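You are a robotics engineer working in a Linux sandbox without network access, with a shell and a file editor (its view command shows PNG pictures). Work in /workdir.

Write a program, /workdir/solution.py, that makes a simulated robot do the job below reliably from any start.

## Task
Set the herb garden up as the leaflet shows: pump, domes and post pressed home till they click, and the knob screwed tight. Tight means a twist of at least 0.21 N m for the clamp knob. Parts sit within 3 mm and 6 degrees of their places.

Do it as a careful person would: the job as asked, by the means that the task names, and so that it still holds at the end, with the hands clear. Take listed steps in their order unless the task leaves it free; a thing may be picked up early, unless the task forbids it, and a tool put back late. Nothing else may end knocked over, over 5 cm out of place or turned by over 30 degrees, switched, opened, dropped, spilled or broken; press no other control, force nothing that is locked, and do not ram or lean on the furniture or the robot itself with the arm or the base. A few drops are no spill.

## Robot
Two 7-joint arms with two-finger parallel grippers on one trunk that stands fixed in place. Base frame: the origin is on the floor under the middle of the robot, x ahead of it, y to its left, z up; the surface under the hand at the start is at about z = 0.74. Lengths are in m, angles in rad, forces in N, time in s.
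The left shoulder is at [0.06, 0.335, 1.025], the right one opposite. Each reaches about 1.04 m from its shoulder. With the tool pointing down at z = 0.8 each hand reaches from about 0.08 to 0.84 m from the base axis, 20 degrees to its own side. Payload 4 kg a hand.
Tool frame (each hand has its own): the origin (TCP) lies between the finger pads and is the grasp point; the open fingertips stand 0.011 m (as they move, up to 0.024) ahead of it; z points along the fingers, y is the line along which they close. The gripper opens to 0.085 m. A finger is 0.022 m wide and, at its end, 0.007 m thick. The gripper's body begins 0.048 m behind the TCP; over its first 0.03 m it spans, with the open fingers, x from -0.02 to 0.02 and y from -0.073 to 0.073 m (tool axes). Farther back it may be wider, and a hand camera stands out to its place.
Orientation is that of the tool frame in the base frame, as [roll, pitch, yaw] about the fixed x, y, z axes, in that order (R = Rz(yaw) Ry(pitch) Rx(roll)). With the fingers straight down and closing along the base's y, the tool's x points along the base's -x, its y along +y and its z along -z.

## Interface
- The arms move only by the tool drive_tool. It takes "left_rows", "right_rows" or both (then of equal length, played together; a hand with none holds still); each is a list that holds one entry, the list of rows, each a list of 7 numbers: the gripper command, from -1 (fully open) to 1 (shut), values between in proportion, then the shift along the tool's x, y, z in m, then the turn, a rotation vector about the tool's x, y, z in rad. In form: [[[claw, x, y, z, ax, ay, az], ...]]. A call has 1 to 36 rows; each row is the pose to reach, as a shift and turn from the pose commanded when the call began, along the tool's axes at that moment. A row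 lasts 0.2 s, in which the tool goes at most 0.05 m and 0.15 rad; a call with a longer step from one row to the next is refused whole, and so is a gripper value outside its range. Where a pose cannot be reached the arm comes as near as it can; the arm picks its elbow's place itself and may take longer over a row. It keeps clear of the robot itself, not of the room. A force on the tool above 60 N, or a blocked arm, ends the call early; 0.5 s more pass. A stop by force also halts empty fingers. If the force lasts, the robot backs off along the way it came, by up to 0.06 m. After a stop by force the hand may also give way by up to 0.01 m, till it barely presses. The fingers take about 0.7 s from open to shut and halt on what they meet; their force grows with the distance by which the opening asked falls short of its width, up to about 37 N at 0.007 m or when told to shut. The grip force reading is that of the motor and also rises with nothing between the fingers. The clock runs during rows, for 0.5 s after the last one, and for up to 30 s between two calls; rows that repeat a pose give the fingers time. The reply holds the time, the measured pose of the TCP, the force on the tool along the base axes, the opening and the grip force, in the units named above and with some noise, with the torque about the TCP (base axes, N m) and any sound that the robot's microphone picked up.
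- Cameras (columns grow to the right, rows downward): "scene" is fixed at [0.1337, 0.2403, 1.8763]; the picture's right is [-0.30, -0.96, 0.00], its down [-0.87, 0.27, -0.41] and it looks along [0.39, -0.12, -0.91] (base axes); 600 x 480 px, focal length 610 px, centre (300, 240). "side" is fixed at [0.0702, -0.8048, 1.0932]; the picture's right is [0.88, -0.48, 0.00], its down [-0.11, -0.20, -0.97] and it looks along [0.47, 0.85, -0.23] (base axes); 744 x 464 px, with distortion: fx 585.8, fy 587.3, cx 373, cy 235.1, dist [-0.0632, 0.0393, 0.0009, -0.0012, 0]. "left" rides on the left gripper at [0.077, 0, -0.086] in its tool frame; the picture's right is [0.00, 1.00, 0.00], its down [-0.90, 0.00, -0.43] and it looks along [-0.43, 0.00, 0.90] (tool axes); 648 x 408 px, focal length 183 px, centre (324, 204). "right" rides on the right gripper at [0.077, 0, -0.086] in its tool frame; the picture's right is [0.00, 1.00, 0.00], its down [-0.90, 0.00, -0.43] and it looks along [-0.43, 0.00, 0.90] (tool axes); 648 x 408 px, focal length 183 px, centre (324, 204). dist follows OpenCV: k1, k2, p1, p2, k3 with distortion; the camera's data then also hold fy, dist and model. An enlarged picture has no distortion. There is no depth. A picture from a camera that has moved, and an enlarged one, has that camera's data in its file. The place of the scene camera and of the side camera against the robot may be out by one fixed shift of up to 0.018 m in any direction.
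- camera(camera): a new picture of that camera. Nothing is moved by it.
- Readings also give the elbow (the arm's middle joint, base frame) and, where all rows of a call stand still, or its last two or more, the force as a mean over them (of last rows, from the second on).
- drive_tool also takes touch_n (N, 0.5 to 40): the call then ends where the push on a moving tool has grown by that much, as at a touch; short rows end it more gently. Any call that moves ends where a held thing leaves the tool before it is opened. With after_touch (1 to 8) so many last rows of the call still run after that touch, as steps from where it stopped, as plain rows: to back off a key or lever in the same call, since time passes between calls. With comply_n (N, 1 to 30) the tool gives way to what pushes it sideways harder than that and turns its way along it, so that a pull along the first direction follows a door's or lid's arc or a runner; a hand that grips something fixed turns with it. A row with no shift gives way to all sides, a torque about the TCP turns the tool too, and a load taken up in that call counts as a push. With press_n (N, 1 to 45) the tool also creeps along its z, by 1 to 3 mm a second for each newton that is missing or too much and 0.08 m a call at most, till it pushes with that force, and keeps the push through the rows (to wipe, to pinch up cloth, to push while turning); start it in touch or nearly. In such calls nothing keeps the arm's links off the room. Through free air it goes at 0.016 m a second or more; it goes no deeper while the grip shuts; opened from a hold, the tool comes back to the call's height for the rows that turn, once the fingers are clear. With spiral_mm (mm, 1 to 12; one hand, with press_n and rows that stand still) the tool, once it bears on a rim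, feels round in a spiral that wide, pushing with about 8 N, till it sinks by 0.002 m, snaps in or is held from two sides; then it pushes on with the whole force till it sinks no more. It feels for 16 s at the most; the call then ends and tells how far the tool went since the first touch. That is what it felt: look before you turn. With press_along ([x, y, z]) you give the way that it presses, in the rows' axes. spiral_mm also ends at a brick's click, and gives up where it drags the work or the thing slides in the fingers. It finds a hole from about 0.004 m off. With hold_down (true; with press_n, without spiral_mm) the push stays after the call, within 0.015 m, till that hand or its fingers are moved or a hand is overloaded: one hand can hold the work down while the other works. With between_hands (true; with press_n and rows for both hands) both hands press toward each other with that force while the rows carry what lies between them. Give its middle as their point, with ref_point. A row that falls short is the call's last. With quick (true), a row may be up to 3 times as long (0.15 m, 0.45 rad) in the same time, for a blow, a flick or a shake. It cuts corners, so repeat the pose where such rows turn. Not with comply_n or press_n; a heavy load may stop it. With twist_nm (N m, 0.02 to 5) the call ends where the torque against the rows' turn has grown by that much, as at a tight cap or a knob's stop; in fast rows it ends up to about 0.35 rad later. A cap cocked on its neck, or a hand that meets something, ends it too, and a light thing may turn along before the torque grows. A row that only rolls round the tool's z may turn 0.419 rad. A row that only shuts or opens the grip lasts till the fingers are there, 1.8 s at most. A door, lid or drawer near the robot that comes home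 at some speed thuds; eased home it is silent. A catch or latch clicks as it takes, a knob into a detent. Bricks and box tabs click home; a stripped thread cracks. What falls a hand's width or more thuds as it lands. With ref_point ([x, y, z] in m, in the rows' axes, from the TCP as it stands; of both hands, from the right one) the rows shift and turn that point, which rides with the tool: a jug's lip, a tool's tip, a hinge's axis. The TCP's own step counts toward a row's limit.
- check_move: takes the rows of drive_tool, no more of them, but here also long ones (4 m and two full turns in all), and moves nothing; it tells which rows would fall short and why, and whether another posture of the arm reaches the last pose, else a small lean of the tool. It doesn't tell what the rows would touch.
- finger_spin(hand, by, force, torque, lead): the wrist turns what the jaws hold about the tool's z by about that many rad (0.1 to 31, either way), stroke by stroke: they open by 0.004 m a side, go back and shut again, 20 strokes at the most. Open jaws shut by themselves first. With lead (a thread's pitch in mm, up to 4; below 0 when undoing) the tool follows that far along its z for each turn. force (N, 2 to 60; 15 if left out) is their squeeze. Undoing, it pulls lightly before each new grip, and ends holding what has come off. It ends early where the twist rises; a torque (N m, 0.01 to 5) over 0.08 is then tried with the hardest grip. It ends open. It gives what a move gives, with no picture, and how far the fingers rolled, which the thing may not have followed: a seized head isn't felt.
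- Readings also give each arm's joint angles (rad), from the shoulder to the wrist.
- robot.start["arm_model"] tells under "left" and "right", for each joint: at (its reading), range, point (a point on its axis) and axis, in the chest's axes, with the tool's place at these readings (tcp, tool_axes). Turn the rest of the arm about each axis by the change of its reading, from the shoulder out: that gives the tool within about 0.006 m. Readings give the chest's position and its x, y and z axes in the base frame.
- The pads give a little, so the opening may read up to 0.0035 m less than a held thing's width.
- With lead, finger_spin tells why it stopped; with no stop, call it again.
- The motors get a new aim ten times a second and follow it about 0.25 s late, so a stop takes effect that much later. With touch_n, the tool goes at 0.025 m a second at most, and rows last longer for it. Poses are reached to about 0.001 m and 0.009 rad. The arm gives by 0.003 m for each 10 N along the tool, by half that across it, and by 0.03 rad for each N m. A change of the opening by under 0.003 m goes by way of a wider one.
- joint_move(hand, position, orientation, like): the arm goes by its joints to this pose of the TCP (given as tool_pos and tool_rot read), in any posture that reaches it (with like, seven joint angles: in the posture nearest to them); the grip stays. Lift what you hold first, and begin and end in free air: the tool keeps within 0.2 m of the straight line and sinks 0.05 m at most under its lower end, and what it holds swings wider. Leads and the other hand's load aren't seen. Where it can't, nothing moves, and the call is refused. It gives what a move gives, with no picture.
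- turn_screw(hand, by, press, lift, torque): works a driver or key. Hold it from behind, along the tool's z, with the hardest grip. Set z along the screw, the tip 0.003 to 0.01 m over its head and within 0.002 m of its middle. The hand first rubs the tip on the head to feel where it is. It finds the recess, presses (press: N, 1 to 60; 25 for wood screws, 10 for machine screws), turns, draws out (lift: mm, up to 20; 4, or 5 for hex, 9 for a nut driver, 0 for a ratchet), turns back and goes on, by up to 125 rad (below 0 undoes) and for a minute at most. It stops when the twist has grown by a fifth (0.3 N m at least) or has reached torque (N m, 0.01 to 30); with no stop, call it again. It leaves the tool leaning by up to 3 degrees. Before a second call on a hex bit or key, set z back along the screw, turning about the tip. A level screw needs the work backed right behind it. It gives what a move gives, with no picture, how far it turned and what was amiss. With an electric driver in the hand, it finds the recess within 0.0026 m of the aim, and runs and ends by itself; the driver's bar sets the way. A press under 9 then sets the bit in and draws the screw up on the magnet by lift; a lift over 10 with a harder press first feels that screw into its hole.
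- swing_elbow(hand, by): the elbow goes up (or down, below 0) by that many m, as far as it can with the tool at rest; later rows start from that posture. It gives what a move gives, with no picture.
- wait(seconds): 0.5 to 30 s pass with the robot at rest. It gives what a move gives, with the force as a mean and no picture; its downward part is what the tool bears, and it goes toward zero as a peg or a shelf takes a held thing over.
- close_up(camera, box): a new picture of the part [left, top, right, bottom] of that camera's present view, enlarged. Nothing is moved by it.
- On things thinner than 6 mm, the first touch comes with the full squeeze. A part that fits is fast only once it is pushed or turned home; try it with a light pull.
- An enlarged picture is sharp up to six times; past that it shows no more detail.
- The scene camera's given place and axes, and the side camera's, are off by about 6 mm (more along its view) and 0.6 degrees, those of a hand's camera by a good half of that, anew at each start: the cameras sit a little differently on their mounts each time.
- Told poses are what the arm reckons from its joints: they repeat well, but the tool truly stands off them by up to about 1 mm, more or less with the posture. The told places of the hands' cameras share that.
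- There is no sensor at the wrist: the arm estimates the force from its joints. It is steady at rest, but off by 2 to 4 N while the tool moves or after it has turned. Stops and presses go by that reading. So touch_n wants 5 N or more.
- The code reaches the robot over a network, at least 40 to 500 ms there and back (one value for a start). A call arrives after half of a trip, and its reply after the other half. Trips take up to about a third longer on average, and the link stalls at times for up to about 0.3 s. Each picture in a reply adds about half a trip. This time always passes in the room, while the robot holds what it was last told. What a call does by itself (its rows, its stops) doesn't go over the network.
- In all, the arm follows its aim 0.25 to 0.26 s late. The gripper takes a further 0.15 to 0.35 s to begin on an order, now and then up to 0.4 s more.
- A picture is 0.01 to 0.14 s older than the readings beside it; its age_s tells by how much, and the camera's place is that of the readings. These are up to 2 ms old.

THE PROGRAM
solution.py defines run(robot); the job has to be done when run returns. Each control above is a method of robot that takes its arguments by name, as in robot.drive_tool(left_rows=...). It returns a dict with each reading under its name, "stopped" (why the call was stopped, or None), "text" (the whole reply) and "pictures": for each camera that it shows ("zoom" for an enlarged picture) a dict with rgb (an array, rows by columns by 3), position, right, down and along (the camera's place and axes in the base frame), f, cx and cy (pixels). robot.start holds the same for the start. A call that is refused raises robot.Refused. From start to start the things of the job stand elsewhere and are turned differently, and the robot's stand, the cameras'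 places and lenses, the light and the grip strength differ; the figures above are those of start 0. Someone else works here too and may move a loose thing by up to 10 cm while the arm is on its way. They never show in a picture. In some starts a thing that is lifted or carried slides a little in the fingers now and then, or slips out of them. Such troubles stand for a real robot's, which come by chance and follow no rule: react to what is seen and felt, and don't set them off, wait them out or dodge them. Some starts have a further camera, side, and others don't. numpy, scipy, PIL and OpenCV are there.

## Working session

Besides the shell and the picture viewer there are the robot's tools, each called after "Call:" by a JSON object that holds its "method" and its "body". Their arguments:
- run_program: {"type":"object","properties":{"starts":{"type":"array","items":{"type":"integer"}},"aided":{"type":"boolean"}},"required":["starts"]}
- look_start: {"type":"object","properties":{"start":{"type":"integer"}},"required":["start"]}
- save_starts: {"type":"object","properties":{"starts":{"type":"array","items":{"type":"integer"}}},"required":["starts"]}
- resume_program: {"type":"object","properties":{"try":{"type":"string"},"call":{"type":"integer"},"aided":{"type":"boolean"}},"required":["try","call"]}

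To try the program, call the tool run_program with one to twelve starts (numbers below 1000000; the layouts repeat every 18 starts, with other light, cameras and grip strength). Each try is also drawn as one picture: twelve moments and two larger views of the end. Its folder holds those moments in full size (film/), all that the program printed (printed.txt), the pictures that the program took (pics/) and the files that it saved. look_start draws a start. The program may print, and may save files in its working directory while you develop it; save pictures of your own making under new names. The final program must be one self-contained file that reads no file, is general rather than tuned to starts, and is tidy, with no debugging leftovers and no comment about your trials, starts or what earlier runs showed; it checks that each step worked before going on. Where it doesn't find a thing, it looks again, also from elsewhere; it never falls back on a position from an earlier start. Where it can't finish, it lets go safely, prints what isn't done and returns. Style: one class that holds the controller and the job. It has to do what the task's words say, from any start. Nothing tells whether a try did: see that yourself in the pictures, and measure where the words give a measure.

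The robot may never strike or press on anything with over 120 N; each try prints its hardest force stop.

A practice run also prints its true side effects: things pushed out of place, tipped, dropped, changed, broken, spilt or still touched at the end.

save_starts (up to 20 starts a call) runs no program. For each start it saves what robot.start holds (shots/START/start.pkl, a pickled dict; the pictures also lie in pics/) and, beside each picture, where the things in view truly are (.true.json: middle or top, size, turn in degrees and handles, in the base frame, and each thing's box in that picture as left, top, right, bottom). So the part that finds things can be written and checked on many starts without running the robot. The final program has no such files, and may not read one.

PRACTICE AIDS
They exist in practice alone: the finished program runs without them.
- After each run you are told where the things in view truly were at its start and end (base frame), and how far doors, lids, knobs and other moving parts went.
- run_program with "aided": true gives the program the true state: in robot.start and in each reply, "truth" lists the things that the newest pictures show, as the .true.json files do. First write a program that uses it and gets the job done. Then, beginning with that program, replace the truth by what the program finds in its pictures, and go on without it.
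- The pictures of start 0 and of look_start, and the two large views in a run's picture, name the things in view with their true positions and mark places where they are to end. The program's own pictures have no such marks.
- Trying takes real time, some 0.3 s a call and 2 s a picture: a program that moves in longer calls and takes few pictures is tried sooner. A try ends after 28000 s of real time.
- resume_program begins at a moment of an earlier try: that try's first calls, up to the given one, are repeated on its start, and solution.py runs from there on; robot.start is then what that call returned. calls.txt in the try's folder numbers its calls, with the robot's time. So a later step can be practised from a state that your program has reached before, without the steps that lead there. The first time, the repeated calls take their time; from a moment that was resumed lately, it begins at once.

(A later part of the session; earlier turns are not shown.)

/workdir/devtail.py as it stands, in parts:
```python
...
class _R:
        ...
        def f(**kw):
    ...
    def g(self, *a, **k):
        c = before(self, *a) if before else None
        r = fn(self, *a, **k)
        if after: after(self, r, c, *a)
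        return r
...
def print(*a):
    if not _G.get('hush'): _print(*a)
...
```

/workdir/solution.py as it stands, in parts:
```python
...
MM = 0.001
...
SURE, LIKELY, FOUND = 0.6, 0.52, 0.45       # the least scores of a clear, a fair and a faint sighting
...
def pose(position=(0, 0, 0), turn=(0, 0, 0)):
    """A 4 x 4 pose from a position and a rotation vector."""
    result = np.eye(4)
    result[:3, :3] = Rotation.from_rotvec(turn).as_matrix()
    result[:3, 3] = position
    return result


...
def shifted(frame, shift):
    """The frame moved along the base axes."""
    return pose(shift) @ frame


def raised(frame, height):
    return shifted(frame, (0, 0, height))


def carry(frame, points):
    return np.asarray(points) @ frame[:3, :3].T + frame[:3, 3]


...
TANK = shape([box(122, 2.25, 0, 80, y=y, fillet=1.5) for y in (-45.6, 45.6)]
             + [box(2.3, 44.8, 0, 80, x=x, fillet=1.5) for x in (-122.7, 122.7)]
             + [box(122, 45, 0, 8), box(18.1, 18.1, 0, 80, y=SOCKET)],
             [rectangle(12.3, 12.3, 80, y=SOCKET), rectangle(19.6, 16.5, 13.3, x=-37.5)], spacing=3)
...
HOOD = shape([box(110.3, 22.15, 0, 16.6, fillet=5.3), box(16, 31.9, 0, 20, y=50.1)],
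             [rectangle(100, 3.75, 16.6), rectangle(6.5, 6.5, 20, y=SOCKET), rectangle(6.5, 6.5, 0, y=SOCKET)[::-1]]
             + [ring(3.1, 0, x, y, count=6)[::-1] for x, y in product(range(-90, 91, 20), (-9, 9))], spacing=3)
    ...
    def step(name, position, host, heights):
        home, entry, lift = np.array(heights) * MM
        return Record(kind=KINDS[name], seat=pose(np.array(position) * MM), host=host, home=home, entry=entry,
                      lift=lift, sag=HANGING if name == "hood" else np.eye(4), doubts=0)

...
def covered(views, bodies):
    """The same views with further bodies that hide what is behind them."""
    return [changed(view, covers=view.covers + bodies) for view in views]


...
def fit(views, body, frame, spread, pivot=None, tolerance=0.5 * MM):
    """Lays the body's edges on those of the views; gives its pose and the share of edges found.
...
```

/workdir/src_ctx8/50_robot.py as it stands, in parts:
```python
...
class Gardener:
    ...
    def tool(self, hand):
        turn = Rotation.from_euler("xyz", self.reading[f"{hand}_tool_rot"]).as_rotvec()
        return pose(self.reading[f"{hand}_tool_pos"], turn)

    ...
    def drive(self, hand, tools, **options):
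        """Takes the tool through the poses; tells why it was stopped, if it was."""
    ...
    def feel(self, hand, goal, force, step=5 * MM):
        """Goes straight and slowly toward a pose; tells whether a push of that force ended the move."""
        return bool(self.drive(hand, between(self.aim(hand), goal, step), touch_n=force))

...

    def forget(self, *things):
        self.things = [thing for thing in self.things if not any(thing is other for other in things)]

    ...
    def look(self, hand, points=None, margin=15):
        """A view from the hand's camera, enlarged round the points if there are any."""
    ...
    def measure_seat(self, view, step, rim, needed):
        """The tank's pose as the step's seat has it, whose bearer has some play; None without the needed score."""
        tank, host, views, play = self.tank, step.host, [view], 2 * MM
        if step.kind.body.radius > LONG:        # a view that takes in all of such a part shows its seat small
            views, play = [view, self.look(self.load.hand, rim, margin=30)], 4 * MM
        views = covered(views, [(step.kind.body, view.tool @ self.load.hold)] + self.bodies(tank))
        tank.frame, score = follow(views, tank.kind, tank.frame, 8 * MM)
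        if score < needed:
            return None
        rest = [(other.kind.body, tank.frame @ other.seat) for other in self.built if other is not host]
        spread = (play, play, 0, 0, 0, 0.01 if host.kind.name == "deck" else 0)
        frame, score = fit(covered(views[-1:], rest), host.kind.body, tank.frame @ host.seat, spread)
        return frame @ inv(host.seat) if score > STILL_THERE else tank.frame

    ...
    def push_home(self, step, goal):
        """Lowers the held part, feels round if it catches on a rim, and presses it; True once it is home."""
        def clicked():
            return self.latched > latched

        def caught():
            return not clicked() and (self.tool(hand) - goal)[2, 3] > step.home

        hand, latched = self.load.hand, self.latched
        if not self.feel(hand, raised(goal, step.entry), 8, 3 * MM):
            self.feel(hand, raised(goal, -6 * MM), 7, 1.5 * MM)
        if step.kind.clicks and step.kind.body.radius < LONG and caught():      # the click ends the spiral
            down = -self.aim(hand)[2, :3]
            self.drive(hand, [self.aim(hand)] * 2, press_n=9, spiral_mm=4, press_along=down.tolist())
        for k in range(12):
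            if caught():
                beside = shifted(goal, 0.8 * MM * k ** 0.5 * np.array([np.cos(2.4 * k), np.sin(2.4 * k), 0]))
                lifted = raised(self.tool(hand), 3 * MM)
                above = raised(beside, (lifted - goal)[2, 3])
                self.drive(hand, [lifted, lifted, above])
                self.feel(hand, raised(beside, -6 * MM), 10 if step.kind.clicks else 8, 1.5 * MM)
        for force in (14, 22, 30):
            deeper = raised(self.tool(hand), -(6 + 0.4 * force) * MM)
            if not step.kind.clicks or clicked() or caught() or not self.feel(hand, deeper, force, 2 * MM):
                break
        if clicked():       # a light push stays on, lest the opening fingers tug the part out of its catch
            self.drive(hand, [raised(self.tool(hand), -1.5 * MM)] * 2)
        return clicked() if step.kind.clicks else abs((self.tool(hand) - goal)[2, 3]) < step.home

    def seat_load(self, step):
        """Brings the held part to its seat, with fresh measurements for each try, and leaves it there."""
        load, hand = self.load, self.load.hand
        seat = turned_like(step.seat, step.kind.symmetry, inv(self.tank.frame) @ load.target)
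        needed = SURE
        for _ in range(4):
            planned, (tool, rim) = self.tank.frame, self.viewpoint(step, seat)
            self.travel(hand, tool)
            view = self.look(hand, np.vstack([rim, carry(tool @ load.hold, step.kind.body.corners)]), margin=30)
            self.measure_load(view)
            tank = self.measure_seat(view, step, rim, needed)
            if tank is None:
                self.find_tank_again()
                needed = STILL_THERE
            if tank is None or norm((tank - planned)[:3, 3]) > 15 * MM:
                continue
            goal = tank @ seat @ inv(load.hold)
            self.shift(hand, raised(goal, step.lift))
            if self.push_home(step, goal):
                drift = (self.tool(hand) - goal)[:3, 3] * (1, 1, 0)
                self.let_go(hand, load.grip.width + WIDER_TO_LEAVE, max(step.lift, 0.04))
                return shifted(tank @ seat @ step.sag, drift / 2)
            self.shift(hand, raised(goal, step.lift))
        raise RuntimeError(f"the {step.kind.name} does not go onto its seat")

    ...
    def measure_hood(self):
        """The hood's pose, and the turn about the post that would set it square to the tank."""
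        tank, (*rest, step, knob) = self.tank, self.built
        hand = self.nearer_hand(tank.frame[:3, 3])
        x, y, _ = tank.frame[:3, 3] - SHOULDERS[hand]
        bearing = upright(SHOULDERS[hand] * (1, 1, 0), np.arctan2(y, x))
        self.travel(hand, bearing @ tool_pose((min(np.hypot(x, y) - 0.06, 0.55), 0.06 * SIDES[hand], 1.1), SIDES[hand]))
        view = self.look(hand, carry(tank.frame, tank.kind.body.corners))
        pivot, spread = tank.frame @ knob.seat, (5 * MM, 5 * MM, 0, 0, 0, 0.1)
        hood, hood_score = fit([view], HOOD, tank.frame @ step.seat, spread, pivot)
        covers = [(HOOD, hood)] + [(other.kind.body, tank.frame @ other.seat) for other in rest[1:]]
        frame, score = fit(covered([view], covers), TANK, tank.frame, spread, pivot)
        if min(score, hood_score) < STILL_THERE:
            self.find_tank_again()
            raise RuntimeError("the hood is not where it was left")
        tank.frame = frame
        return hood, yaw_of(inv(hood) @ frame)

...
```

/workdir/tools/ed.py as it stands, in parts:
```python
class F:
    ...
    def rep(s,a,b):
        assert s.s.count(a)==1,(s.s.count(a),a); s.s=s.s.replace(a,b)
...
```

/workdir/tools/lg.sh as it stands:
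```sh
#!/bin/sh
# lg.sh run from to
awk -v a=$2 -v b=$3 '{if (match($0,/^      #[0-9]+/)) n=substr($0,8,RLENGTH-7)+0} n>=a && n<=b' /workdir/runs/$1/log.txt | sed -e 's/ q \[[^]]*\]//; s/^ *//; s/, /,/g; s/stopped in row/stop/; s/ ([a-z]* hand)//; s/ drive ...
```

```bash
cd /workdir && cat >> /tmp/e038.txt <<'EOF'
EOF
cp /tmp/e038.txt tools/e038.txt
cat > tools/bias.py <<'EOF'
import sys,numpy as np
np.set_printoptions(precision=2,suppress=True)
D,B,P,BT,PT=[],[],[],[],[]
for line in open(sys.argv[1]):
    v=list(map(float,line.split())); s=int(v.pop(0)); g=lambda n:np.array([v.pop(0) for _ in range(n)])
    tank,deck=g(3),g(3); bp=g(12).reshape(3,2,2); hood,pump=g(3),g(3); domes=g(6).reshape(3,2); post,knob=g(3),g(2)
    R=lambda a:np.array([[np.cos(np.radians(a)),-np.sin(np.radians(a))],[np.sin(np.radians(a)),np.cos(np.radians(a))]])
    w=lambda a,k:(a-tank[2]+180/k)%(360/k)-180/k
    yaw=tank[2]+(w(pump[2],2)+w(post[2],4))/3
    o=np.mean([tank[:2]-R(yaw)@(0,18),pump[:2]-R(yaw)@(-37.5,0),post[:2]-R(yaw)@(0,66)],axis=0)
    d=lambda p,Q:min([p[:2]-q for q in Q],key=np.linalg.norm)
    H=[o+R(yaw)@(x,0) for x in(-75,0,75)]; HD=[deck[:2]+R(yaw+(w(deck[2],2)+tank[2]-yaw)/2)@(x,0) for x in(-75,0,75)]
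    D.append(deck[:2]-o); B+=[d(b,HD) for b in bp[:,0]]; P+=[d(b,bp[:,0]) for b in bp[:,1]]; BT.append([d(b,H) for b in bp[:,0]]); PT.append([d(b,H) for b in bp[:,1]])
for n,a in(('deck-tank',D),('basket-deck',B),('plug-basket',P),('basket-tank',BT),('plug-tank',PT)): a=np.reshape(a,(-1,2)); print(n,'mean',a.mean(0),'sd',a.std(0))
print('max basket',np.linalg.norm(BT,axis=2).max(1)); print('max plug',np.linalg.norm(PT,axis=2).max(1), np.linalg.norm(PT,axis=2).max(1).mean())
EOF
python tools/bias.py tools/e038.txt; sh tools/lg.sh 036_start62 84 104 200; sh tools/lg.sh 036_start62 140 156 200; sh tools/lg.sh 036_start62 188 204 200
```

```text
deck-tank mean [0.39 0.2 ] sd [0.71 0.51]
basket-deck mean [ 0.56 -0.  ] sd [0.63 0.74]
plug-basket mean [0.03 0.25] sd [0.76 0.6 ]
basket-tank mean [0.95 0.2 ] sd [1.08 0.9 ]
plug-tank mean [0.98 0.45] sd [1.57 1.11]
max basket [1.67 1.29 2.26 2.09 1.27 1.3  2.17 2.61 1.76 2.21 1.78 3.11]
max plug [2.58 0.86 3.46 1.09 1.58 2.17 3.38 3.25 2.57 2.94 1.8  3.6 ] 2.4387929291523416
#84 t206.2 r 2  [0.6258,0.1076,0.8485] F [0.2,-1.1,-0.8] w 0.0521
#85 t207.8 r 5  [0.6255,0.1078,0.9143] F [0.5,-1.7,-1.1] w 0.0521
fit basket pic 86 0.86 (-0.9 -0.6 1.0|-0.2 0.2 -0.1)  ERR(-1.0 0.8 1.0 tilt0)
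PLAN basket [705.2 -59.8 740.0|y-0.0 l0.0] right grip [ 0.  0. 45.] head -0>31 tilt 25>25 to [624.3 182.9 784.0|y30.7 l0.0] cost 1.6 1.5s #86
#87 t212.0 r 9  [0.7029,-0.06,0.8792] F [0.8,-1.9,-4.0] w 0.0601
settle basket pic 88 0.68 col 1.00 1.00 (-0.5 0.5 0.0|0.0 0.0 0.0)  ERR(-0.3 0.7 0.0 tilt0) 0.1s
settle dome pic 88 0.85 col 1.00 1.00 (-0.1 0.0 0.0|0.0 0.0 0.0)  ERR(-0.6 -0.3 -2.4 tilt0) 0.0s
settle plug pic 88 0.91 col 0.91 1.00 (-0.6 0.4 0.0|0.0 0.0 0.0)  ERR(-0.9 0.7 -0.2 tilt0) 0.0s
#89 t213.1 r 1  [0.7025,-0.0587,0.8702] F [-0.5,-0.5,-2.4] w 0.0601
#90 t216.3 r 13 12 [0.7026,-0.0597,0.8086] F [-0.3,0.0,1.8] w 0.0601
#91 t217.5 r 3 12 [0.7026,-0.0596,0.8043] F [1.2,0.1,-0.7] w 0.0601
#92 t219.2 r 1  [0.7024,-0.0595,0.8048] F [0.8,0.5,-1.2] w 0.0422
#93 t220.2 r 2  [0.7024,-0.0595,0.8048] F [0.6,0.7,-1.2] w 0.0422
TAKE True w 42.2
#94 t221.9 r 6  [0.7018,-0.0595,0.8799] F [2.5,-1.5,-3.1] w 0.0422
#95 t226.9 r 18  [0.5834,0.1596,0.9137] F [-0.3,-1.4,-0.2] w 0.0422
load basket pic 96 0.80/0.80 (-0.1 0.0 0.2|-0.1 0.4 0.0)  ERR(-0.8 0.3 0.9 tilt0)
settle tank pic 96 0.76 col 1.00 0.80 (-0.0 0.2 0.0|0.0 0.0 -0.1)  ERR(-0.3 0.1 -0.0 y-0.3 tilt0) 3.4s
fit deck pic 96 0.81 (-0.5 0.1 0.0|0.0 0.0 0.0)  ERR(-0.3 0.4 -0.0 y-0.3 tilt0)
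#97 t232.3 r 4  [0.623,0.1819,0.9135] F [1.0,0.4,-1.8] w 0.0422
#98 t235.9 r 15 8 [0.6224,0.1827,0.8699] F [0.0,0.0,0.2] w 0.0422
#99 t240.3 r 19 7 [0.6225,0.1824,0.8489] F [1.0,-0.2,2.7] w 0.0422 stop 19: TOUCH
PUSH basket True click 1 off (0.7 0.1 0.7|-0.2 -0.2 0.0) #99 t240
#100 t241.5 r 1  [0.6224,0.1824,0.8488] F [1.4,0.5,2.2] w 0.0521
#101 t242.8 r 2  [0.6225,0.1824,0.8489] F [1.1,0.4,1.9] w 0.0521
#102 t244.3 r 5  [0.6225,0.182,0.9149] F [0.5,0.1,-0.9] w 0.0521
fit basket pic 103 0.90 (0.3 0.3 1.0|-0.2 -0.0 -0.1)  ERR(-0.2 1.1 1.0 tilt0)
PLAN basket [529.7 116.9 740.0|y-0.0 l0.0] left grip [ 0.  0. 45.] head -15>-44 tilt 0>0 to [623.6 257.9 784.0|y-29.3 l0.0] cost 0.7 2.3s #103
#104 t255.1 r 36  [0.3223,-0.6004,1.101] F [1.3,-2.2,-2.0] w 0.0521
#141 t346.3 r 36  [0.2204,-0.6015,1.1025] F [0.4,1.2,-2.3] w 0.0419
#142 t347.3 r 2  [0.2006,-0.6003,1.1] F [0.0,1.0,-2.2] w 0.0419
#143 t355.1 l 36  [0.5387,-0.1686,1.0276] F [0.4,0.0,0.6] w 0.0508
#144 t356.7 l 5  [0.5609,-0.1947,0.8878] F [-0.2,-0.7,-0.3] w 0.0508
settle dome pic 145 0.66 col 1.00 1.00 (0.2 -0.4 0.0|0.0 0.0 0.0)  ERR(-0.2 0.5 -2.4 tilt0) 0.0s
settle plug pic 145 0.91 col 0.87 1.00 (0.3 -0.2 0.0|0.0 0.0 0.0)  ERR(0.0 -0.2 -0.2 tilt0) 0.0s
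settle dome pic 145 0.80 col 1.00 1.00 (-0.1 -0.2 0.0|0.0 0.0 0.0)  ERR(0.1 0.5 -2.4 tilt0) 0.0s
#146 t357.8 l 1  [0.5609,-0.1949,0.8783] F [0.5,0.1,-0.5] w 0.0508
#147 t360.9 l 13 12 [0.5609,-0.1945,0.8175] F [0.0,0.2,0.4] w 0.0508
#148 t362.1 l 3 12 [0.5608,-0.1948,0.8123] F [0.4,-0.4,-0.4] w 0.0508
#149 t363.5 l 1  [0.5607,-0.1947,0.8129] F [0.6,-0.6,0.1] w 0.0323
#150 t364.5 l 2  [0.5606,-0.1947,0.8129] F [0.7,-0.7,0.2] w 0.0323
TAKE True w 32.3
#151 t366.3 l 6  [0.5605,-0.1949,0.8883] F [-0.6,-0.5,-1.0] w 0.0323
#152 t371.7 l 18  [0.6094,0.1921,0.9412] F [1.1,0.0,-1.8] w 0.0323
load plug pic 153 0.84/0.85 (0.2 0.1 -0.5|0.3 -0.0 -0.1)  ERR(0.4 0.1 -0.2 tilt0)
settle tank pic 153 0.81 col 1.00 0.77 (0.6 0.4 0.0|0.0 0.0 -0.1)  ERR(0.4 0.0 -0.0 y-0.5 tilt0) 0.1s
fit basket pic 153 0.83 (-0.4 -0.0 -0.0|0.0 0.0 -0.0)  ERR(0.2 -0.7 -0.0 tilt0)
#154 t373.3 l 2  [0.6263,0.182,0.941] F [1.1,-0.1,-1.4] w 0.0323
#155 t376.9 l 15 8 [0.6272,0.1826,0.8967] F [-0.8,-1.0,-0.7] w 0.0323
#156 t383.1 l 28 7 [0.6269,0.1823,0.8611] F [-0.2,-1.2,1.1] w 0.0323 stop 28: TOUCH
PUSH plug True click 1 off (0.8 -0.1 -0.3|-0.1 -0.0 -0.2) #156 t383
#189 t451.1 r 3  [0.6233,0.1055,0.906] F [-2.4,1.1,-1.0] w 0.0492
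#190 t454.3 r 13 8 [0.6233,0.1053,0.8673] F [1.5,-0.5,1.2] w 0.0492
#191 t458.1 r 15 7 [0.6235,0.1056,0.8522] F [-2.7,-0.8,0.8] w 0.0492 heard: snap stop 15: TOUCH
#192 t459.0 r 2  [0.6231,0.1056,0.8521] F [-1.9,-0.8,2.4] w 0.0492
PUSH dome True click 2 off (0.2 0.2 0.6|-0.2 -0.1 0.1) #192 t459
#193 t460.4 r 1  [0.6234,0.1057,0.8504] F [-0.5,-0.8,0.4] w 0.0604
#194 t461.4 r 2  [0.6234,0.1057,0.8504] F [-0.4,-0.6,0.6] w 0.0604
#195 t462.8 r 4  [0.6233,0.1052,0.9048] F [-1.7,-0.9,-1.9] w 0.0604
PLAN dome [715.8 -180.4 740.0|y-0.0 l0.0] right grip [ 0.  0. 17.] head -15>46 tilt 25>25 to [624.8 183.6 823.0|y60.6 l0.0] cost 0.7 0.6s #195
#196 t467.2 r 15  [0.7102,-0.1794,0.8449] F [-2.0,-0.3,-2.5] w 0.0683
settle dome pic 197 0.75 col 1.00 1.00 (-0.3 -0.0 0.0|0.0 0.0 0.0)  ERR(-0.5 0.6 -2.4 tilt0) 0.0s
#198 t468.2 r 1  [0.7095,-0.1792,0.8345] F [-1.7,-0.9,0.1] w 0.0683
#199 t471.4 r 13 12 [0.7104,-0.1793,0.774] F [0.8,1.3,-1.6] w 0.0683
#200 t472.6 r 3 12 [0.7103,-0.1792,0.7688] F [0.8,0.1,0.1] w 0.0683
#201 t474.7 r 1  [0.71,-0.1789,0.77] F [-0.6,0.1,1.5] w 0.0508
#202 t475.7 r 2  [0.71,-0.179,0.77] F [-0.5,-0.2,1.4] w 0.0508
TAKE True w 50.8
#203 t477.5 r 6  [0.7099,-0.1788,0.8454] F [-1.1,0.2,-0.1] w 0.0508
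#204 t482.0 r 16  [0.5981,0.1403,0.9066] F [-1.3,-0.8,-0.4] w 0.0508
load dome pic 205 0.83/0.84 (0.3 -0.1 0.5|-0.5 -0.1 0.1)  ERR(-0.4 0.3 -1.6 tilt0)
settle tank pic 205 0.78 col 1.00 0.67 (-0.2 -0.1 0.0|0.0 0.0 -0.1)  ERR(-0.1 0.9 -0.0 y-0.5 tilt0) 0.1s
fit basket pic 205 0.77 (-0.4 -0.0 0.0|0.0 0.0 -0.0)  ERR(-0.3 1.2 -0.0 tilt0)
```

```bash
cd /workdir && cp solution.py final_v1.py.txt && cat tools/ed.py && python - <<'EOF'
import sys; sys.path.insert(0,'tools')
from ed import F
with F('src/50_robot.py') as f:
    f.rep('''        if clicked():       # a light push stays on, lest the opening fingers tug the part out of its catch
            self.drive(hand, [raised(self.tool(hand), -1.5 * MM)] * 2)
        return clicked() if step.kind.clicks else abs((self.tool(hand) - goal)[2, 3]) < step.home
''','''        return clicked() if step.kind.clicks else abs((self.tool(hand) - goal)[2, 3]) < step.home

    def centre(self, step):
        """Slides the seated part to its true place, so that the play of the loose parts under it does not add up."""
        hand, tank = self.load.hand, self.tank.frame
        view = self.look(hand, carry(tank, TANK.corners))
        held = view.tool @ self.load.hold
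        covers = [(step.kind.body, held)] + self.members(self.built[0])
        tank, score = fit(covered([view], covers), TANK, tank, (3 * MM, 3 * MM, 0, 0, 0, 0.01))
        offset = (tank @ step.seat - held)[:2, 3]
        if score > FOUND and norm(offset) < 4 * MM:
            self.feel(hand, shifted(self.tool(hand), (*offset, 0.3 * MM)), 7)
''')
    f.rep('''                drift = (self.tool(hand) - goal)[:3, 3] * (1, 1, 0)
''','''                if step.kind.name == "dome":
                    self.centre(step)
                elif step.kind.clicks:      # a light push stays on, lest the opening fingers tug it out of its catch
                    self.drive(hand, [raised(self.tool(hand), -1.5 * MM)] * 2)
                drift = (self.tool(hand) - goal)[:3, 3] * (1, 1, 0)
''')
    f.rep('''    def forget(self, *things):
''','''    def members(self, *without):
        """The bodies of the tank and of the parts built into it, each with its pose."""
        return [(step.kind.body, self.tank.frame @ step.seat) for step in self.built
                if not any(step is other for other in without)]

    def forget(self, *things):
''')
    f.rep('''        rest = [(other.kind.body, tank.frame @ other.seat) for other in self.built if other is not host]
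''','')
    f.rep('covered(views[-1:], rest), host','covered(views[-1:], self.members(host)), host')
    f.rep('''        tank, (*rest, step, knob) = self.tank, self.built
''','''        tank, (first, *_, step, knob) = self.tank, self.built
''')
    f.rep('''        covers = [(HOOD, hood)] + [(other.kind.body, tank.frame @ other.seat) for other in rest[1:]]
''','''        covers = [(HOOD, hood)] + self.members(first, step, knob)
''')
EOF
cat > tools/endoff.py <<'EOF'
"""End offsets against the tank from the last full truth of aided dev runs."""
import pickle,sys,glob,numpy as np
np.set_printoptions(precision=1,suppress=True); M=[]
R=lambda a:np.array([[np.cos(np.radians(a)),-np.sin(np.radians(a))],[np.sin(np.radians(a)),np.cos(np.radians(a))]])
for r in sorted(sum([glob.glob(f'runs/{a}*') for a in sys.argv[1:]],[])):
    P=pickle.load(open(r+'/dev.pkl','rb')); rows=[]
    for k in sorted(P):
        T=P[k]['truth']; g=lambda n:[t for t in T if n in t['name'] and (t['centre'][2]>.8 or n in('tank','pump'))]; xy=lambda t:np.array(t['centre'][:2])*1000
        if len(P[k]['built'])<12 or not g('tank') or not g('pump') or len(g('plug'))<3 or len(g('basket'))<3: continue
        tk,pu=g('tank')[0],g('pump')[0]; yaw=tk['yaw']+((pu['yaw']-tk['yaw']+90)%180-90)/2
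        o=(xy(tk)-R(yaw)@(0,18)+xy(pu)-R(yaw)@(-37.5,0))/2; H=[o+R(yaw)@(x,0) for x in(-75,0,75)]
        d=lambda n:np.array([min([xy(t)-h for t in g(n)],key=np.linalg.norm) for h in H])
        rows.append((k,tk['centre'][0],d('basket'),d('plug')))
    s=lambda q:'#%d x%.3f b%s p%s mean%s'%(q[0],q[1],np.linalg.norm(q[2],axis=1),np.linalg.norm(q[3],axis=1),q[3].mean(0))
    if rows: print(r[5:],s(rows[0]),' END',s(rows[-1])); M.append([np.linalg.norm(rows[-1][i],axis=1).max() for i in(2,3)])
print('mean of max',np.round(np.mean(M,0),2).tolist(),'max',np.max(M,0))
EOF
python tools/endoff.py 028 034 036 037; ./build.sh dev; awk 'length>120' src/*.py
```

```text
class F:
    def __init__(s,p): s.p='/workdir/'+p; s.s=open(s.p).read()
    def __enter__(s): return s
    def __exit__(s,t,*a):
        if t is None: open(s.p,'w').write(s.s)
    def rep(s,a,b):
        assert s.s.count(a)==1,(s.s.count(a),a); s.s=s.s.replace(a,b)
    def span(s,a,b,new):
        i=s.s.index(a); j=s.s.index(b,i) if b else len(s.s); s.s=s.s[:i]+new+s.s[j:]
028_start36 #223 x0.664 b[0.9 0.6 0.5] p[2.3 0.6 0.5] mean[0.4 0.7]  END #311 x0.583 b[0.7 0.6 0.4] p[2.1 0.4 1.3] mean[1.  0.4]
028_start37 #366 x0.696 b[2.5 2.2 1.6] p[3.3 2.2 1.5] mean[ 1.1 -1.7]  END #472 x0.669 b[1.8 2.5 1.8] p[2.7 1.9 1.2] mean[ 1.3 -1.3]
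028_start38 #248 x0.715 b[0.5 0.6 0.5] p[0.5 1.6 1.4] mean[0.3 1.1]  END #380 x0.628 b[0.7 0.4 0.4] p[0.7 0.4 0.4] mean[-0.2  0.4]
028_start39 #258 x0.716 b[2.2 0.6 1.7] p[3.4 1.8 1.7] mean[1.8 1.3]  END #352 x0.580 b[2.3 0.8 2.8] p[3.3 2.1 2.8] mean[2.5 1.1]
028_start40 #230 x0.721 b[2.1 2.2 1.5] p[2.8 3.  1.7] mean[1.8 1.5]  END #331 x0.578 b[1.5 1.2 2.1] p[3.4 2.2 1.9] mean[2.1 0.9]
028_start41 #234 x0.739 b[1.5 1.8 1.6] p[1.5 1.2 2.5] mean[1.2 1.1]  END #334 x0.613 b[1.5 1.2 1.6] p[2.5 1.2 2.5] mean[1.5 0.7]
028_start42 #227 x0.666 b[0.5 1.2 2. ] p[0.5 2.2 2. ] mean[ 1.5 -0. ]  END #327 x0.601 b[1.5 0.9 1.3] p[1.5 2.  2.3] mean[ 1.8 -0.1]
028_start43 #298 x0.637 b[1.5 0.2 1.8] p[1.5 0.2 1.8] mean[1.2 0.2]  END #377 x0.620 b[2.  0.2 1. ] p[2. 1. 2.] mean[1.7 0.2]
028_start44 #251 x0.643 b[0.6 0.5 0.7] p[0.6 0.7 2.1] mean[-0.7  0.1]  END #331 x0.635 b[0.6 0.5 0.9] p[0.7 0.5 1.7] mean[-0.5  0.2]
028_start45 #231 x0.734 b[1.2 1.1 1.7] p[1.3 1.7 2.4] mean[ 0.7 -1.4]  END #335 x0.696 b[1.2 1.7 1.7] p[1.8 1.7 2.4] mean[ 1.4 -1.4]
028_start46 #230 x0.740 b[2.1 1.7 0.7] p[3.4 2.3 0.7] mean[ 1.7 -1.3]  END #354 x0.606 b[1.5 1.7 0.5] p[2.8 2.3 0.5] mean[ 1.5 -1.1]
028_start47 #256 x0.745 b[2.4 2.2 1.6] p[2.8 2.2 2.3] mean[2.2 1. ]  END #337 x0.619 b[0.8 1.9 2.3] p[2.1 2.8 3.9] mean[2.7 1.2]
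034_start54 #246 x0.664 b[2.4 1.9 1.8] p[2.4 2.9 2.5] mean[ 2.2 -1.1]  END #331 x0.582 b[2.4 1.  1.1] p[2.4 1.9 2. ] mean[ 1.5 -1.1]
034_start55 #273 x0.700 b[1.9 1.2 1.5] p[2.9 2.4 1.5] mean[ 2.2 -0.4]  END #387 x0.664 b[2.9 2.2 1.5] p[4.  2.4 2.5] mean[ 2.8 -0.8]
034_start56 #249 x0.715 b[2.1 1.7 1.4] p[2.1 2.7 2.3] mean[2.3 0.1]  END #332 x0.628 b[1.6 2.2 1.8] p[2.6 2.2 2.8] mean[2.5 0.4]
034_start57 #234 x0.716 b[1.6 1.8 1.6] p[1.6 2.5 1.6] mean[ 1.  -1.5]  END #333 x0.582 b[2.2 2.  1.9] p[2.2 2.6 1.9] mean[ 1.2 -1.9]
034_start58 #229 x0.721 b[1.5 1.8 2.4] p[1.3 2.8 2.8] mean[-0.7 -2.1]  END #314 x0.577 b[1.1 1.3 1.9] p[1.7 2.3 2.4] mean[-0.7 -2. ]
034_start59 #589 x0.755 b[1.6 1.6 1.2] p[2.4 3.  2.2] mean[ 1.3 -1.9]  END #671 x0.629 b[1.6 1.  1.6] p[2.4 1.6 2.5] mean[ 1.3 -1.6]
034_start60 #260 x0.666 b[1.5 0.4 2. ] p[0.5 0.4 1. ] mean[ 0.5 -0.4]  END #366 x0.600 b[1.6 0.5 2.3] p[0.8 0.5 1.3] mean[0.5 0.2]
034_start61 #251 x0.637 b[1.  1.4 1.8] p[1.  1.4 1.8] mean[ 1.2 -0.5]  END #333 x0.609 b[1.5 1.2 1.9] p[1.5 1.8 1.8] mean[ 1.5 -0.7]
034_start62 #230 x0.642 b[0.8 1.1 1.6] p[0.2 1.1 1.6] mean[-0.7  0.5]  END #322 x0.633 b[1.1 1.1 2. ] p[0.5 1.1 2. ] mean[-1.   0.1]
036_start59 #298 x0.738 b[1.9 1.7 1.5] p[2.1 2.3 1.5] mean[ 1.7 -0.9]  END #383 x0.612 b[1.9 0.8 1. ] p[2.6 1.7 1. ] mean[ 1.  -1.3]
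036_start62 #233 x0.643 b[0.6 1.3 0.4] p[1.5 0.9 1.3] mean[0.8 0.7]  END #316 x0.634 b[1.6 1.2 0.9] p[2.5 1.2 1.6] mean[1.5 0.4]
037_start63 #259 x0.733 b[0.9 0.7 0.6] p[1.5 0.8 2. ] mean[ 0.7 -0.5]  END #374 x0.695 b[0.2 1.4 1.3] p[1.9 0.1 2.1] mean[ 1.2 -0.4]
037_start64 #256 x0.740 b[1.1 1.8 1.5] p[1.1 1.8 1.5] mean[ 1.3 -0.6]  END #376 x0.606 b[1.1 0.5 1.1] p[1.1 0.5 1.7] mean[0.  0.1]
037_start65 #257 x0.748 b[0.9 0.9 1.8] p[0.9 0.9 1.8] mean[ 1.  -0.6]  END #372 x0.623 b[1.2 1.6 2.1] p[2.2 2.2 2.2] mean[ 2.2 -0.4]
mean of max [1.86, 2.42] max [2.9 4. ]
1929 solution.py
```

Call:
{"method": "run_program", "body": {"starts": [68,72,73,75,77], "aided": true}}

```text
start 68: the program ran to its end; ended at 1093 s after 371 calls; force stops 0; side effects: none; picture: runs/039_start68/film.png
truly, at the start (base frame, m): herb garden tank middle [0.637, -0.008, 0.78], turned -2.0 degrees; planting deck middle [0.471, 0.4, 0.746], turned -122.0 degrees; net basket middle [0.683, -0.334, 0.765], turned -68.0 degrees; basil seed plug middle [0.573, 0.165, 0.769], turned -157.0 degrees; net basket middle [0.397, -0.037, 0.765], turned 176.0 degrees; basil seed plug middle [0.777, -0.294, 0.769], turned 12.0 degrees; net basket middle [0.52, -0.188, 0.765], turned 55.0 degrees; basil seed plug middle [0.709, -0.231, 0.769], turned -83.0 degrees; grow light hood middle [0.751, 0.425, 0.75], turned -73.0 degrees; water pump middle [0.475, 0.018, 0.755], turned 179.0 degrees; grow dome middle [0.753, 0.112, 0.76], turned -83.0 degrees; grow dome middle [0.666, -0.164, 0.76], turned -10.0 degrees; grow dome middle [0.57, -0.298, 0.76], turned -99.0 degrees; lamp post middle [0.879, 0.241, 0.847], turned -66.0 degrees; clamp knob middle [0.393, 0.076, 0.75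], turned -97.0 degrees
truly, at the end (base frame, m): herb garden tank middle [0.602, -0.011, 0.78], turned -1.0 degrees; planting deck middle [0.602, -0.029, 0.814], turned 179.0 degrees; net basket middle [0.677, -0.03, 0.809], turned -24.0 degrees; basil seed plug middle [0.527, -0.027, 0.817], turned -159.0 degrees; net basket middle [0.527, -0.027, 0.809], turned -170.0 degrees; basil seed plug middle [0.677, -0.03, 0.817], turned 42.0 degrees; net basket middle [0.602, -0.028, 0.809], turned 54.0 degrees; basil seed plug middle [0.603, -0.028, 0.817], turned -84.0 degrees; grow light hood middle [0.602, 0.002, 0.965], turned -2.0 degrees; water pump middle [0.564, -0.028, 0.763], turned 178.0 degrees; grow dome middle [0.527, -0.027, 0.843], turned -84.0 degrees; grow dome middle [0.602, -0.028, 0.843], turned 35.0 degrees; grow dome middle [0.677, -0.03, 0.843], turned -41.0 degrees; lamp post middle [0.603, 0.037, 0.887], turned 179.0 degrees; clamp knob middle [0.603, 0.037, 0.985], turned -150.0 degrees

start 72: the program ran to its end; ended at 959 s after 350 calls; force stops 0; side effects: none; picture: runs/039_start72/film.png
truly, at the start (base frame, m): herb garden tank middle [0.664, 0.054, 0.78], turned -110.0 degrees; planting deck middle [0.439, 0.265, 0.746], turned -105.0 degrees; net basket middle [0.426, -0.295, 0.765], turned 106.0 degrees; basil seed plug middle [0.716, -0.123, 0.769], turned -72.0 degrees; net basket middle [0.499, -0.051, 0.765], turned -159.0 degrees; basil seed plug middle [0.661, -0.217, 0.769], turned 20.0 degrees; net basket middle [0.393, -0.089, 0.765], turned 159.0 degrees; basil seed plug middle [0.744, -0.195, 0.769], turned -84.0 degrees; grow light hood middle [0.79, 0.466, 0.75], turned 12.0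 degrees; water pump middle [0.622, 0.377, 0.755], turned 40.0 degrees; grow dome middle [0.563, -0.15, 0.76], turned 59.0 degrees; grow dome middle [0.448, 0.039, 0.76], turned 65.0 degrees; grow dome middle [0.875, -0.186, 0.76], turned 180.0 degrees; lamp post middle [0.705, 0.262, 0.847], turned -91.0 degrees; clamp knob middle [0.798, -0.122, 0.75], turned -91.0 degrees; packing block middle [0.705, 0.262, 0.757], turned -91.0 degrees
truly, at the end (base frame, m): herb garden tank middle [0.585, 0.087, 0.78], turned -111.0 degrees; planting deck middle [0.568, 0.093, 0.814], turned -111.0 degrees; net basket middle [0.542, 0.024, 0.809], turned 102.0 degrees; basil seed plug middle [0.595, 0.165, 0.817], turned -34.0 degrees; net basket middle [0.594, 0.164, 0.809], turned 179.0 degrees; basil seed plug middle [0.542, 0.025, 0.817], turned 61.0 degrees; net basket middle [0.568, 0.094, 0.809], turned -161.0 degrees; basil seed plug middle [0.568, 0.094, 0.817], turned -89.0 degrees; grow light hood middle [0.596, 0.082, 0.965], turned -110.0 degrees; water pump middle [0.581, 0.128, 0.763], turned 70.0 degrees; grow dome middle [0.568, 0.094, 0.843], turned 38.0 degrees; grow dome middle [0.594, 0.164, 0.843], turned 88.0 degrees; grow dome middle [0.542, 0.024, 0.843], turned 130.0 degrees; lamp post middle [0.63, 0.07, 0.887], turned -111.0 degrees; clamp knob middle [0.629, 0.07, 0.985], turned -137.0 degrees

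start 73: the program ran to its end; ended at 1070 s after 348 calls; force stops 0; side effects: none; picture: runs/039_start73/film.png
truly, at the start (base frame, m): herb garden tank middle [0.732, 0.104, 0.78], turned 74.0 degrees; planting deck middle [0.418, 0.284, 0.746], turned -115.0 degrees; net basket middle [0.632, -0.254, 0.765], turned -133.0 degrees; basil seed plug middle [0.536, 0.122, 0.769], turned 164.0 degrees; net basket middle [0.373, -0.036, 0.765], turned -47.0 degrees; basil seed plug middle [0.873, -0.329, 0.769], turned -135.0 degrees; net basket middle [0.749, -0.233, 0.765], turned -175.0 degrees; basil seed plug middle [0.669, -0.144, 0.769], turned -57.0 degrees; grow light hood middle [0.692, 0.419, 0.75], turned -79.0 degrees; water pump middle [0.574, 0.004, 0.755], turned -105.0 degrees; grow dome middle [0.579, -0.082, 0.76], turned 18.0 degrees; grow dome middle [0.781, -0.38, 0.76], turned 117.0 degrees; grow dome middle [0.493, -0.271, 0.76], turned 7.0 degrees; lamp post middle [0.822, 0.344, 0.847], turned -93.0 degrees; clamp knob middle [0.719, -0.086, 0.75], turned 0.0 degrees
truly, at the end (base frame, m): herb garden tank middle [0.673, 0.114, 0.78], turned 85.0 degrees; planting deck middle [0.692, 0.113, 0.814], turned -95.0 degrees; net basket middle [0.684, 0.038, 0.809], turned -138.0 degrees; basil seed plug middle [0.699, 0.187, 0.817], turned 159.0 degrees; net basket middle [0.698, 0.187, 0.809], turned -83.0 degrees; basil seed plug middle [0.684, 0.038, 0.817], turned -124.0 degrees; net basket middle [0.691, 0.113, 0.809], turned -165.0 degrees; basil seed plug middle [0.691, 0.113, 0.817], turned -50.0 degrees; grow light hood middle [0.661, 0.115, 0.965], turned 85.0 degrees; water pump middle [0.688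, 0.075, 0.763], turned -95.0 degrees; grow dome middle [0.698, 0.187, 0.843], turned -2.0 degrees; grow dome middle [0.684, 0.038, 0.843], turned 112.0 degrees; grow dome middle [0.691, 0.113, 0.843], turned 22.0 degrees; lamp post middle [0.626, 0.118, 0.887], turned -95.0 degrees; clamp knob middle [0.626, 0.118, 0.985], turned -62.0 degrees

start 75: the program ran to its end; ended at 1024 s after 341 calls; force stops 0; side effects: none; picture: runs/039_start75/film.png
truly, at the start (base frame, m): herb garden tank middle [0.716, 0.056, 0.78], turned -99.0 degrees; planting deck middle [0.511, 0.417, 0.746], turned -88.0 degrees; net basket middle [0.688, -0.133, 0.765], turned -110.0 degrees; basil seed plug middle [0.776, -0.128, 0.769], turned -82.0 degrees; net basket middle [0.649, -0.258, 0.765], turned -47.0 degrees; basil seed plug middle [0.559, -0.238, 0.769], turned -64.0 degrees; net basket middle [0.695, -0.411, 0.765], turned 40.0 degrees; basil seed plug middle [0.492, -0.426, 0.769], turned 66.0 degrees; grow light hood middle [0.655, 0.379, 0.75], turned -85.0 degrees; water pump middle [0.393, -0.104, 0.755], turned -159.0 degrees; grow dome middle [0.776, -0.221, 0.76], turned -168.0 degrees; grow dome middle [0.575, -0.148, 0.76], turned -95.0 degrees; grow dome middle [0.369, -0.233, 0.76], turned 102.0 degrees; lamp post middle [0.797, 0.27, 0.847], turned -86.0 degrees; clamp knob middle [0.572, 0.166, 0.75], turned 77.0 degrees; packing block middle [0.797, 0.27, 0.757], turned -86.0 degrees
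truly, at the end (base frame, m): herb garden tank middle [0.582, 0.081, 0.78], turned -99.0 degrees; planting deck middle [0.565, 0.084, 0.814], turned -99.0 degrees; net basket middle [0.577, 0.158, 0.809], turned -86.0 degrees; basil seed plug middle [0.578, 0.158, 0.817], turned -62.0 degrees; net basket middle [0.565, 0.084, 0.809], turned -11.0 degrees; basil seed plug middle [0.565, 0.084, 0.817], turned -26.0 degrees; net basket middle [0.553, 0.01, 0.809], turned 91.0 degrees; basil seed plug middle [0.553, 0.01, 0.817], turned 57.0 degrees; grow light hood middle [0.594, 0.079, 0.965], turned -100.0 degrees; water pump middle [0.57, 0.121, 0.763], turned -99.0 degrees; grow dome middle [0.565, 0.084, 0.843], turned -163.0 degrees; grow dome middle [0.577, 0.158, 0.843], turned -75.0 degrees; grow dome middle [0.553, 0.01, 0.843], turned -177.0 degrees; lamp post middle [0.629, 0.073, 0.887], turned -99.0 degrees; clamp knob middle [0.629, 0.073, 0.985], turned 158.0 degrees

start 77: the program ran to its end; ended at 1074 s after 382 calls; force stops 0; side effects: none; picture: runs/039_start77/film.png
truly, at the start (base frame, m): herb garden tank middle [0.739, 0.143, 0.78], turned -89.0 degrees; planting deck middle [0.45, 0.421, 0.746], turned 147.0 degrees; net basket middle [0.824, -0.057, 0.765], turned 83.0 degrees; basil seed plug middle [0.46, 0.221, 0.769], turned -60.0 degrees; net basket middle [0.595, -0.051, 0.765], turned -124.0 degrees; basil seed plug middle [0.51, 0.044, 0.769], turned 149.0 degrees; net basket middle [0.422, -0.17, 0.765], turned 163.0 degrees; basil seed plug middle [0.723, -0.184, 0.769], turned 152.0 degrees; grow light hood middle [0.759, 0.483, 0.75], turned -112.0 degrees; water pump middle [0.622, 0.143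, 0.755], turned -115.0 degrees; grow dome middle [0.64, -0.245, 0.76], turned -137.0 degrees; grow dome middle [0.766, -0.292, 0.76], turned -38.0 degrees; grow dome middle [0.874, -0.201, 0.76], turned 67.0 degrees; lamp post middle [0.864, 0.276, 0.847], turned -82.0 degrees; clamp knob middle [0.655, -0.122, 0.75], turned 8.0 degrees
truly, at the end (base frame, m): herb garden tank middle [0.613, 0.141, 0.78], turned -87.0 degrees; planting deck middle [0.596, 0.14, 0.814], turned 93.0 degrees; net basket middle [0.595, 0.14, 0.809], turned 101.0 degrees; basil seed plug middle [0.593, 0.216, 0.817], turned -42.0 degrees; net basket middle [0.592, 0.216, 0.809], turned -137.0 degrees; basil seed plug middle [0.595, 0.142, 0.817], turned -179.0 degrees; net basket middle [0.601, 0.066, 0.809], turned -151.0 degrees; basil seed plug middle [0.599, 0.065, 0.817], turned -151.0 degrees; grow light hood middle [0.625, 0.142, 0.965], turned -87.0 degrees; water pump middle [0.593, 0.177, 0.763], turned -87.0 degrees; grow dome middle [0.595, 0.14, 0.843], turned -118.0 degrees; grow dome middle [0.601, 0.066, 0.843], turned -54.0 degrees; grow dome middle [0.592, 0.216, 0.843], turned 101.0 degrees; lamp post middle [0.661, 0.144, 0.887], turned -86.0 degrees; clamp knob middle [0.661, 0.144, 0.985], turned 14.0 degrees
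```

```bash
cd /workdir; python tools/endoff.py 039; python tools/sum.py 039; for s in 73 77; do grep -A2 "PUSH dome" runs/039_start$s/log.txt | sed -e 's/ q \[[^]]*\]//; s/^ *//' | grep -v '^--' | cut -c1-130; done
```

```text
039_start68 #262 x0.637 b[0.7 0.4 0.9] p[0.7 1.3 1. ] mean[0.2 0.8]  END #370 x0.602 b[0.5 1.1 1.1] p[0.5 1.8 1.1] mean[0.8 0.7]
039_start72 #235 x0.664 b[0.9 1.2 1.5] p[2.7 1.2 2.5] mean[0. 2.]  END #349 x0.585 b[0.7 0.9 1.2] p[1.8 0.9 2.2] mean[0.3 1.6]
039_start73 #261 x0.700 b[0.3 0.9 0.9] p[0.3 0.7 1.9] mean[0.7 0.3]  END #347 x0.673 b[0.6 0.6 0.4] p[0.6 0.6 1.4] mean[0.2 0.3]
039_start75 #242 x0.716 b[0.5 0.9 0.8] p[1.2 0.6 0.9] mean[0.5 0.6]  END #340 x0.582 b[1.1 0.8 0.6] p[2.1 0.8 0.6] mean[1.2 0.1]
039_start77 #248 x0.738 b[1.7 0.5 1.9] p[2.4 1.4 0.7] mean[0.3 1.1]  END #381 x0.613 b[1.6 0.2 2.4] p[2.3 2.2 0.1] mean[0.7 1.2]
mean of max [1.28, 1.95] max [2.4 2.3]
== 039_start68 {pum@43 0.86 l0 e2} none:pump (pump l0>0 t0>-0) PU DE BA BA BA PL PL PL DO DO DO pull PO HO KN yaw-0.5 END left [] tight True cpu 104
== 039_start72 ? PU DE BA BA BA ? PL PL PL DO DO DO pull ? PO HO KN yaw-1.2 yaw0.0 END left [] tight True cpu 98
== 039_start73 pull pull PU DE BA BA BA PL PL PL DO DO DO pull PO HO KN yaw0.0 END left [] tight True cpu 92
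== 039_start75 PU DE BA BA BA PL PL PL DO DO DO (knob l0>0 t0>-0) pull PO HO KN yaw-0.7 END left [] tight True cpu 109
== 039_start77 PU@ DE BA BA BA PL PL PL DO DO DO pull PO*2 HO KN yaw-1.4 yaw-1.1 yaw0.1 END left [] tight True cpu 106
PUSH dome True click 2 off (1.0 -0.2 0.4|0.3 -0.2 -0.1) #215 t575
fit tank pic 216 0.82 (-1.2 0.2 0.0|0.0 0.0 -0.0)  ERR(-0.4 0.2 -0.0 y-0.2 tilt0)
#217 t576.9 r drive 1 7 [0.7053, 0.0329, 0.8527] F [1.1, 1.6, 0.6] w 0.0497
PUSH dome True click 3 off (0.5 -0.8 0.9|-0.1 -0.1 0.0) #236 t630
fit tank pic 237 0.83 (-0.3 0.2 0.0|0.0 0.0 0.0)  ERR(0.3 0.3 -0.0 y-0.0 tilt0)
#238 t632.2 l drive 1 7 [0.7165, 0.1108, 0.8528] F [1.9, 0.1, -0.4] w 0.0499
PUSH dome True click 4 off (0.6 -0.1 0.9|0.0 -0.1 0.1) #254 t672
fit tank pic 255 0.78 (-0.4 0.2 -0.0|0.0 0.0 0.0)  ERR(0.9 -0.2 -0.0 y0.1 tilt0)
#256 t673.9 l drive 1 7 [0.723, 0.1853, 0.8516] F [0.7, -0.9, -1.4] w 0.0504
PUSH dome True click 2 off (0.2 -0.2 1.8|-0.1 -0.0 -0.1) #198 t489
fit tank pic 199 0.56 (-0.8 -1.4 0.0|0.0 0.0 0.1)  ERR(1.8 2.2 -0.0 y-0.1 tilt0)
#200 t489.7 r drive 1 7 [0.7172, 0.0666, 0.8527] F [0.8, -0.2, -0.7] w 0.0506
PUSH dome True click 3 off (0.0 -0.4 0.5|-0.2 -0.1 -0.1) #219 t542
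fit tank pic 220 0.78 (1.0 -0.3 0.0|0.0 0.0 0.3)  ERR(1.4 0.7 -0.0 y0.3 tilt0)
#221 t542.6 l drive 1 7 [0.7158, 0.1467, 0.8526] F [1.4, -0.6, -1.2] w 0.0509
PUSH dome True click 4 off (-0.7 -0.2 1.5|0.1 -0.3 -0.0) #239 t590
fit tank pic 240 0.63 (0.3 -1.1 0.0|0.0 0.0 -0.1)  ERR(1.0 0.8 -0.0 y-0.5 tilt0)
#241 t590.8 r drive 1 7 [0.7162, 0.2106, 0.8518] F [-1.6, -0.7, 6.5] w 0.0506
```

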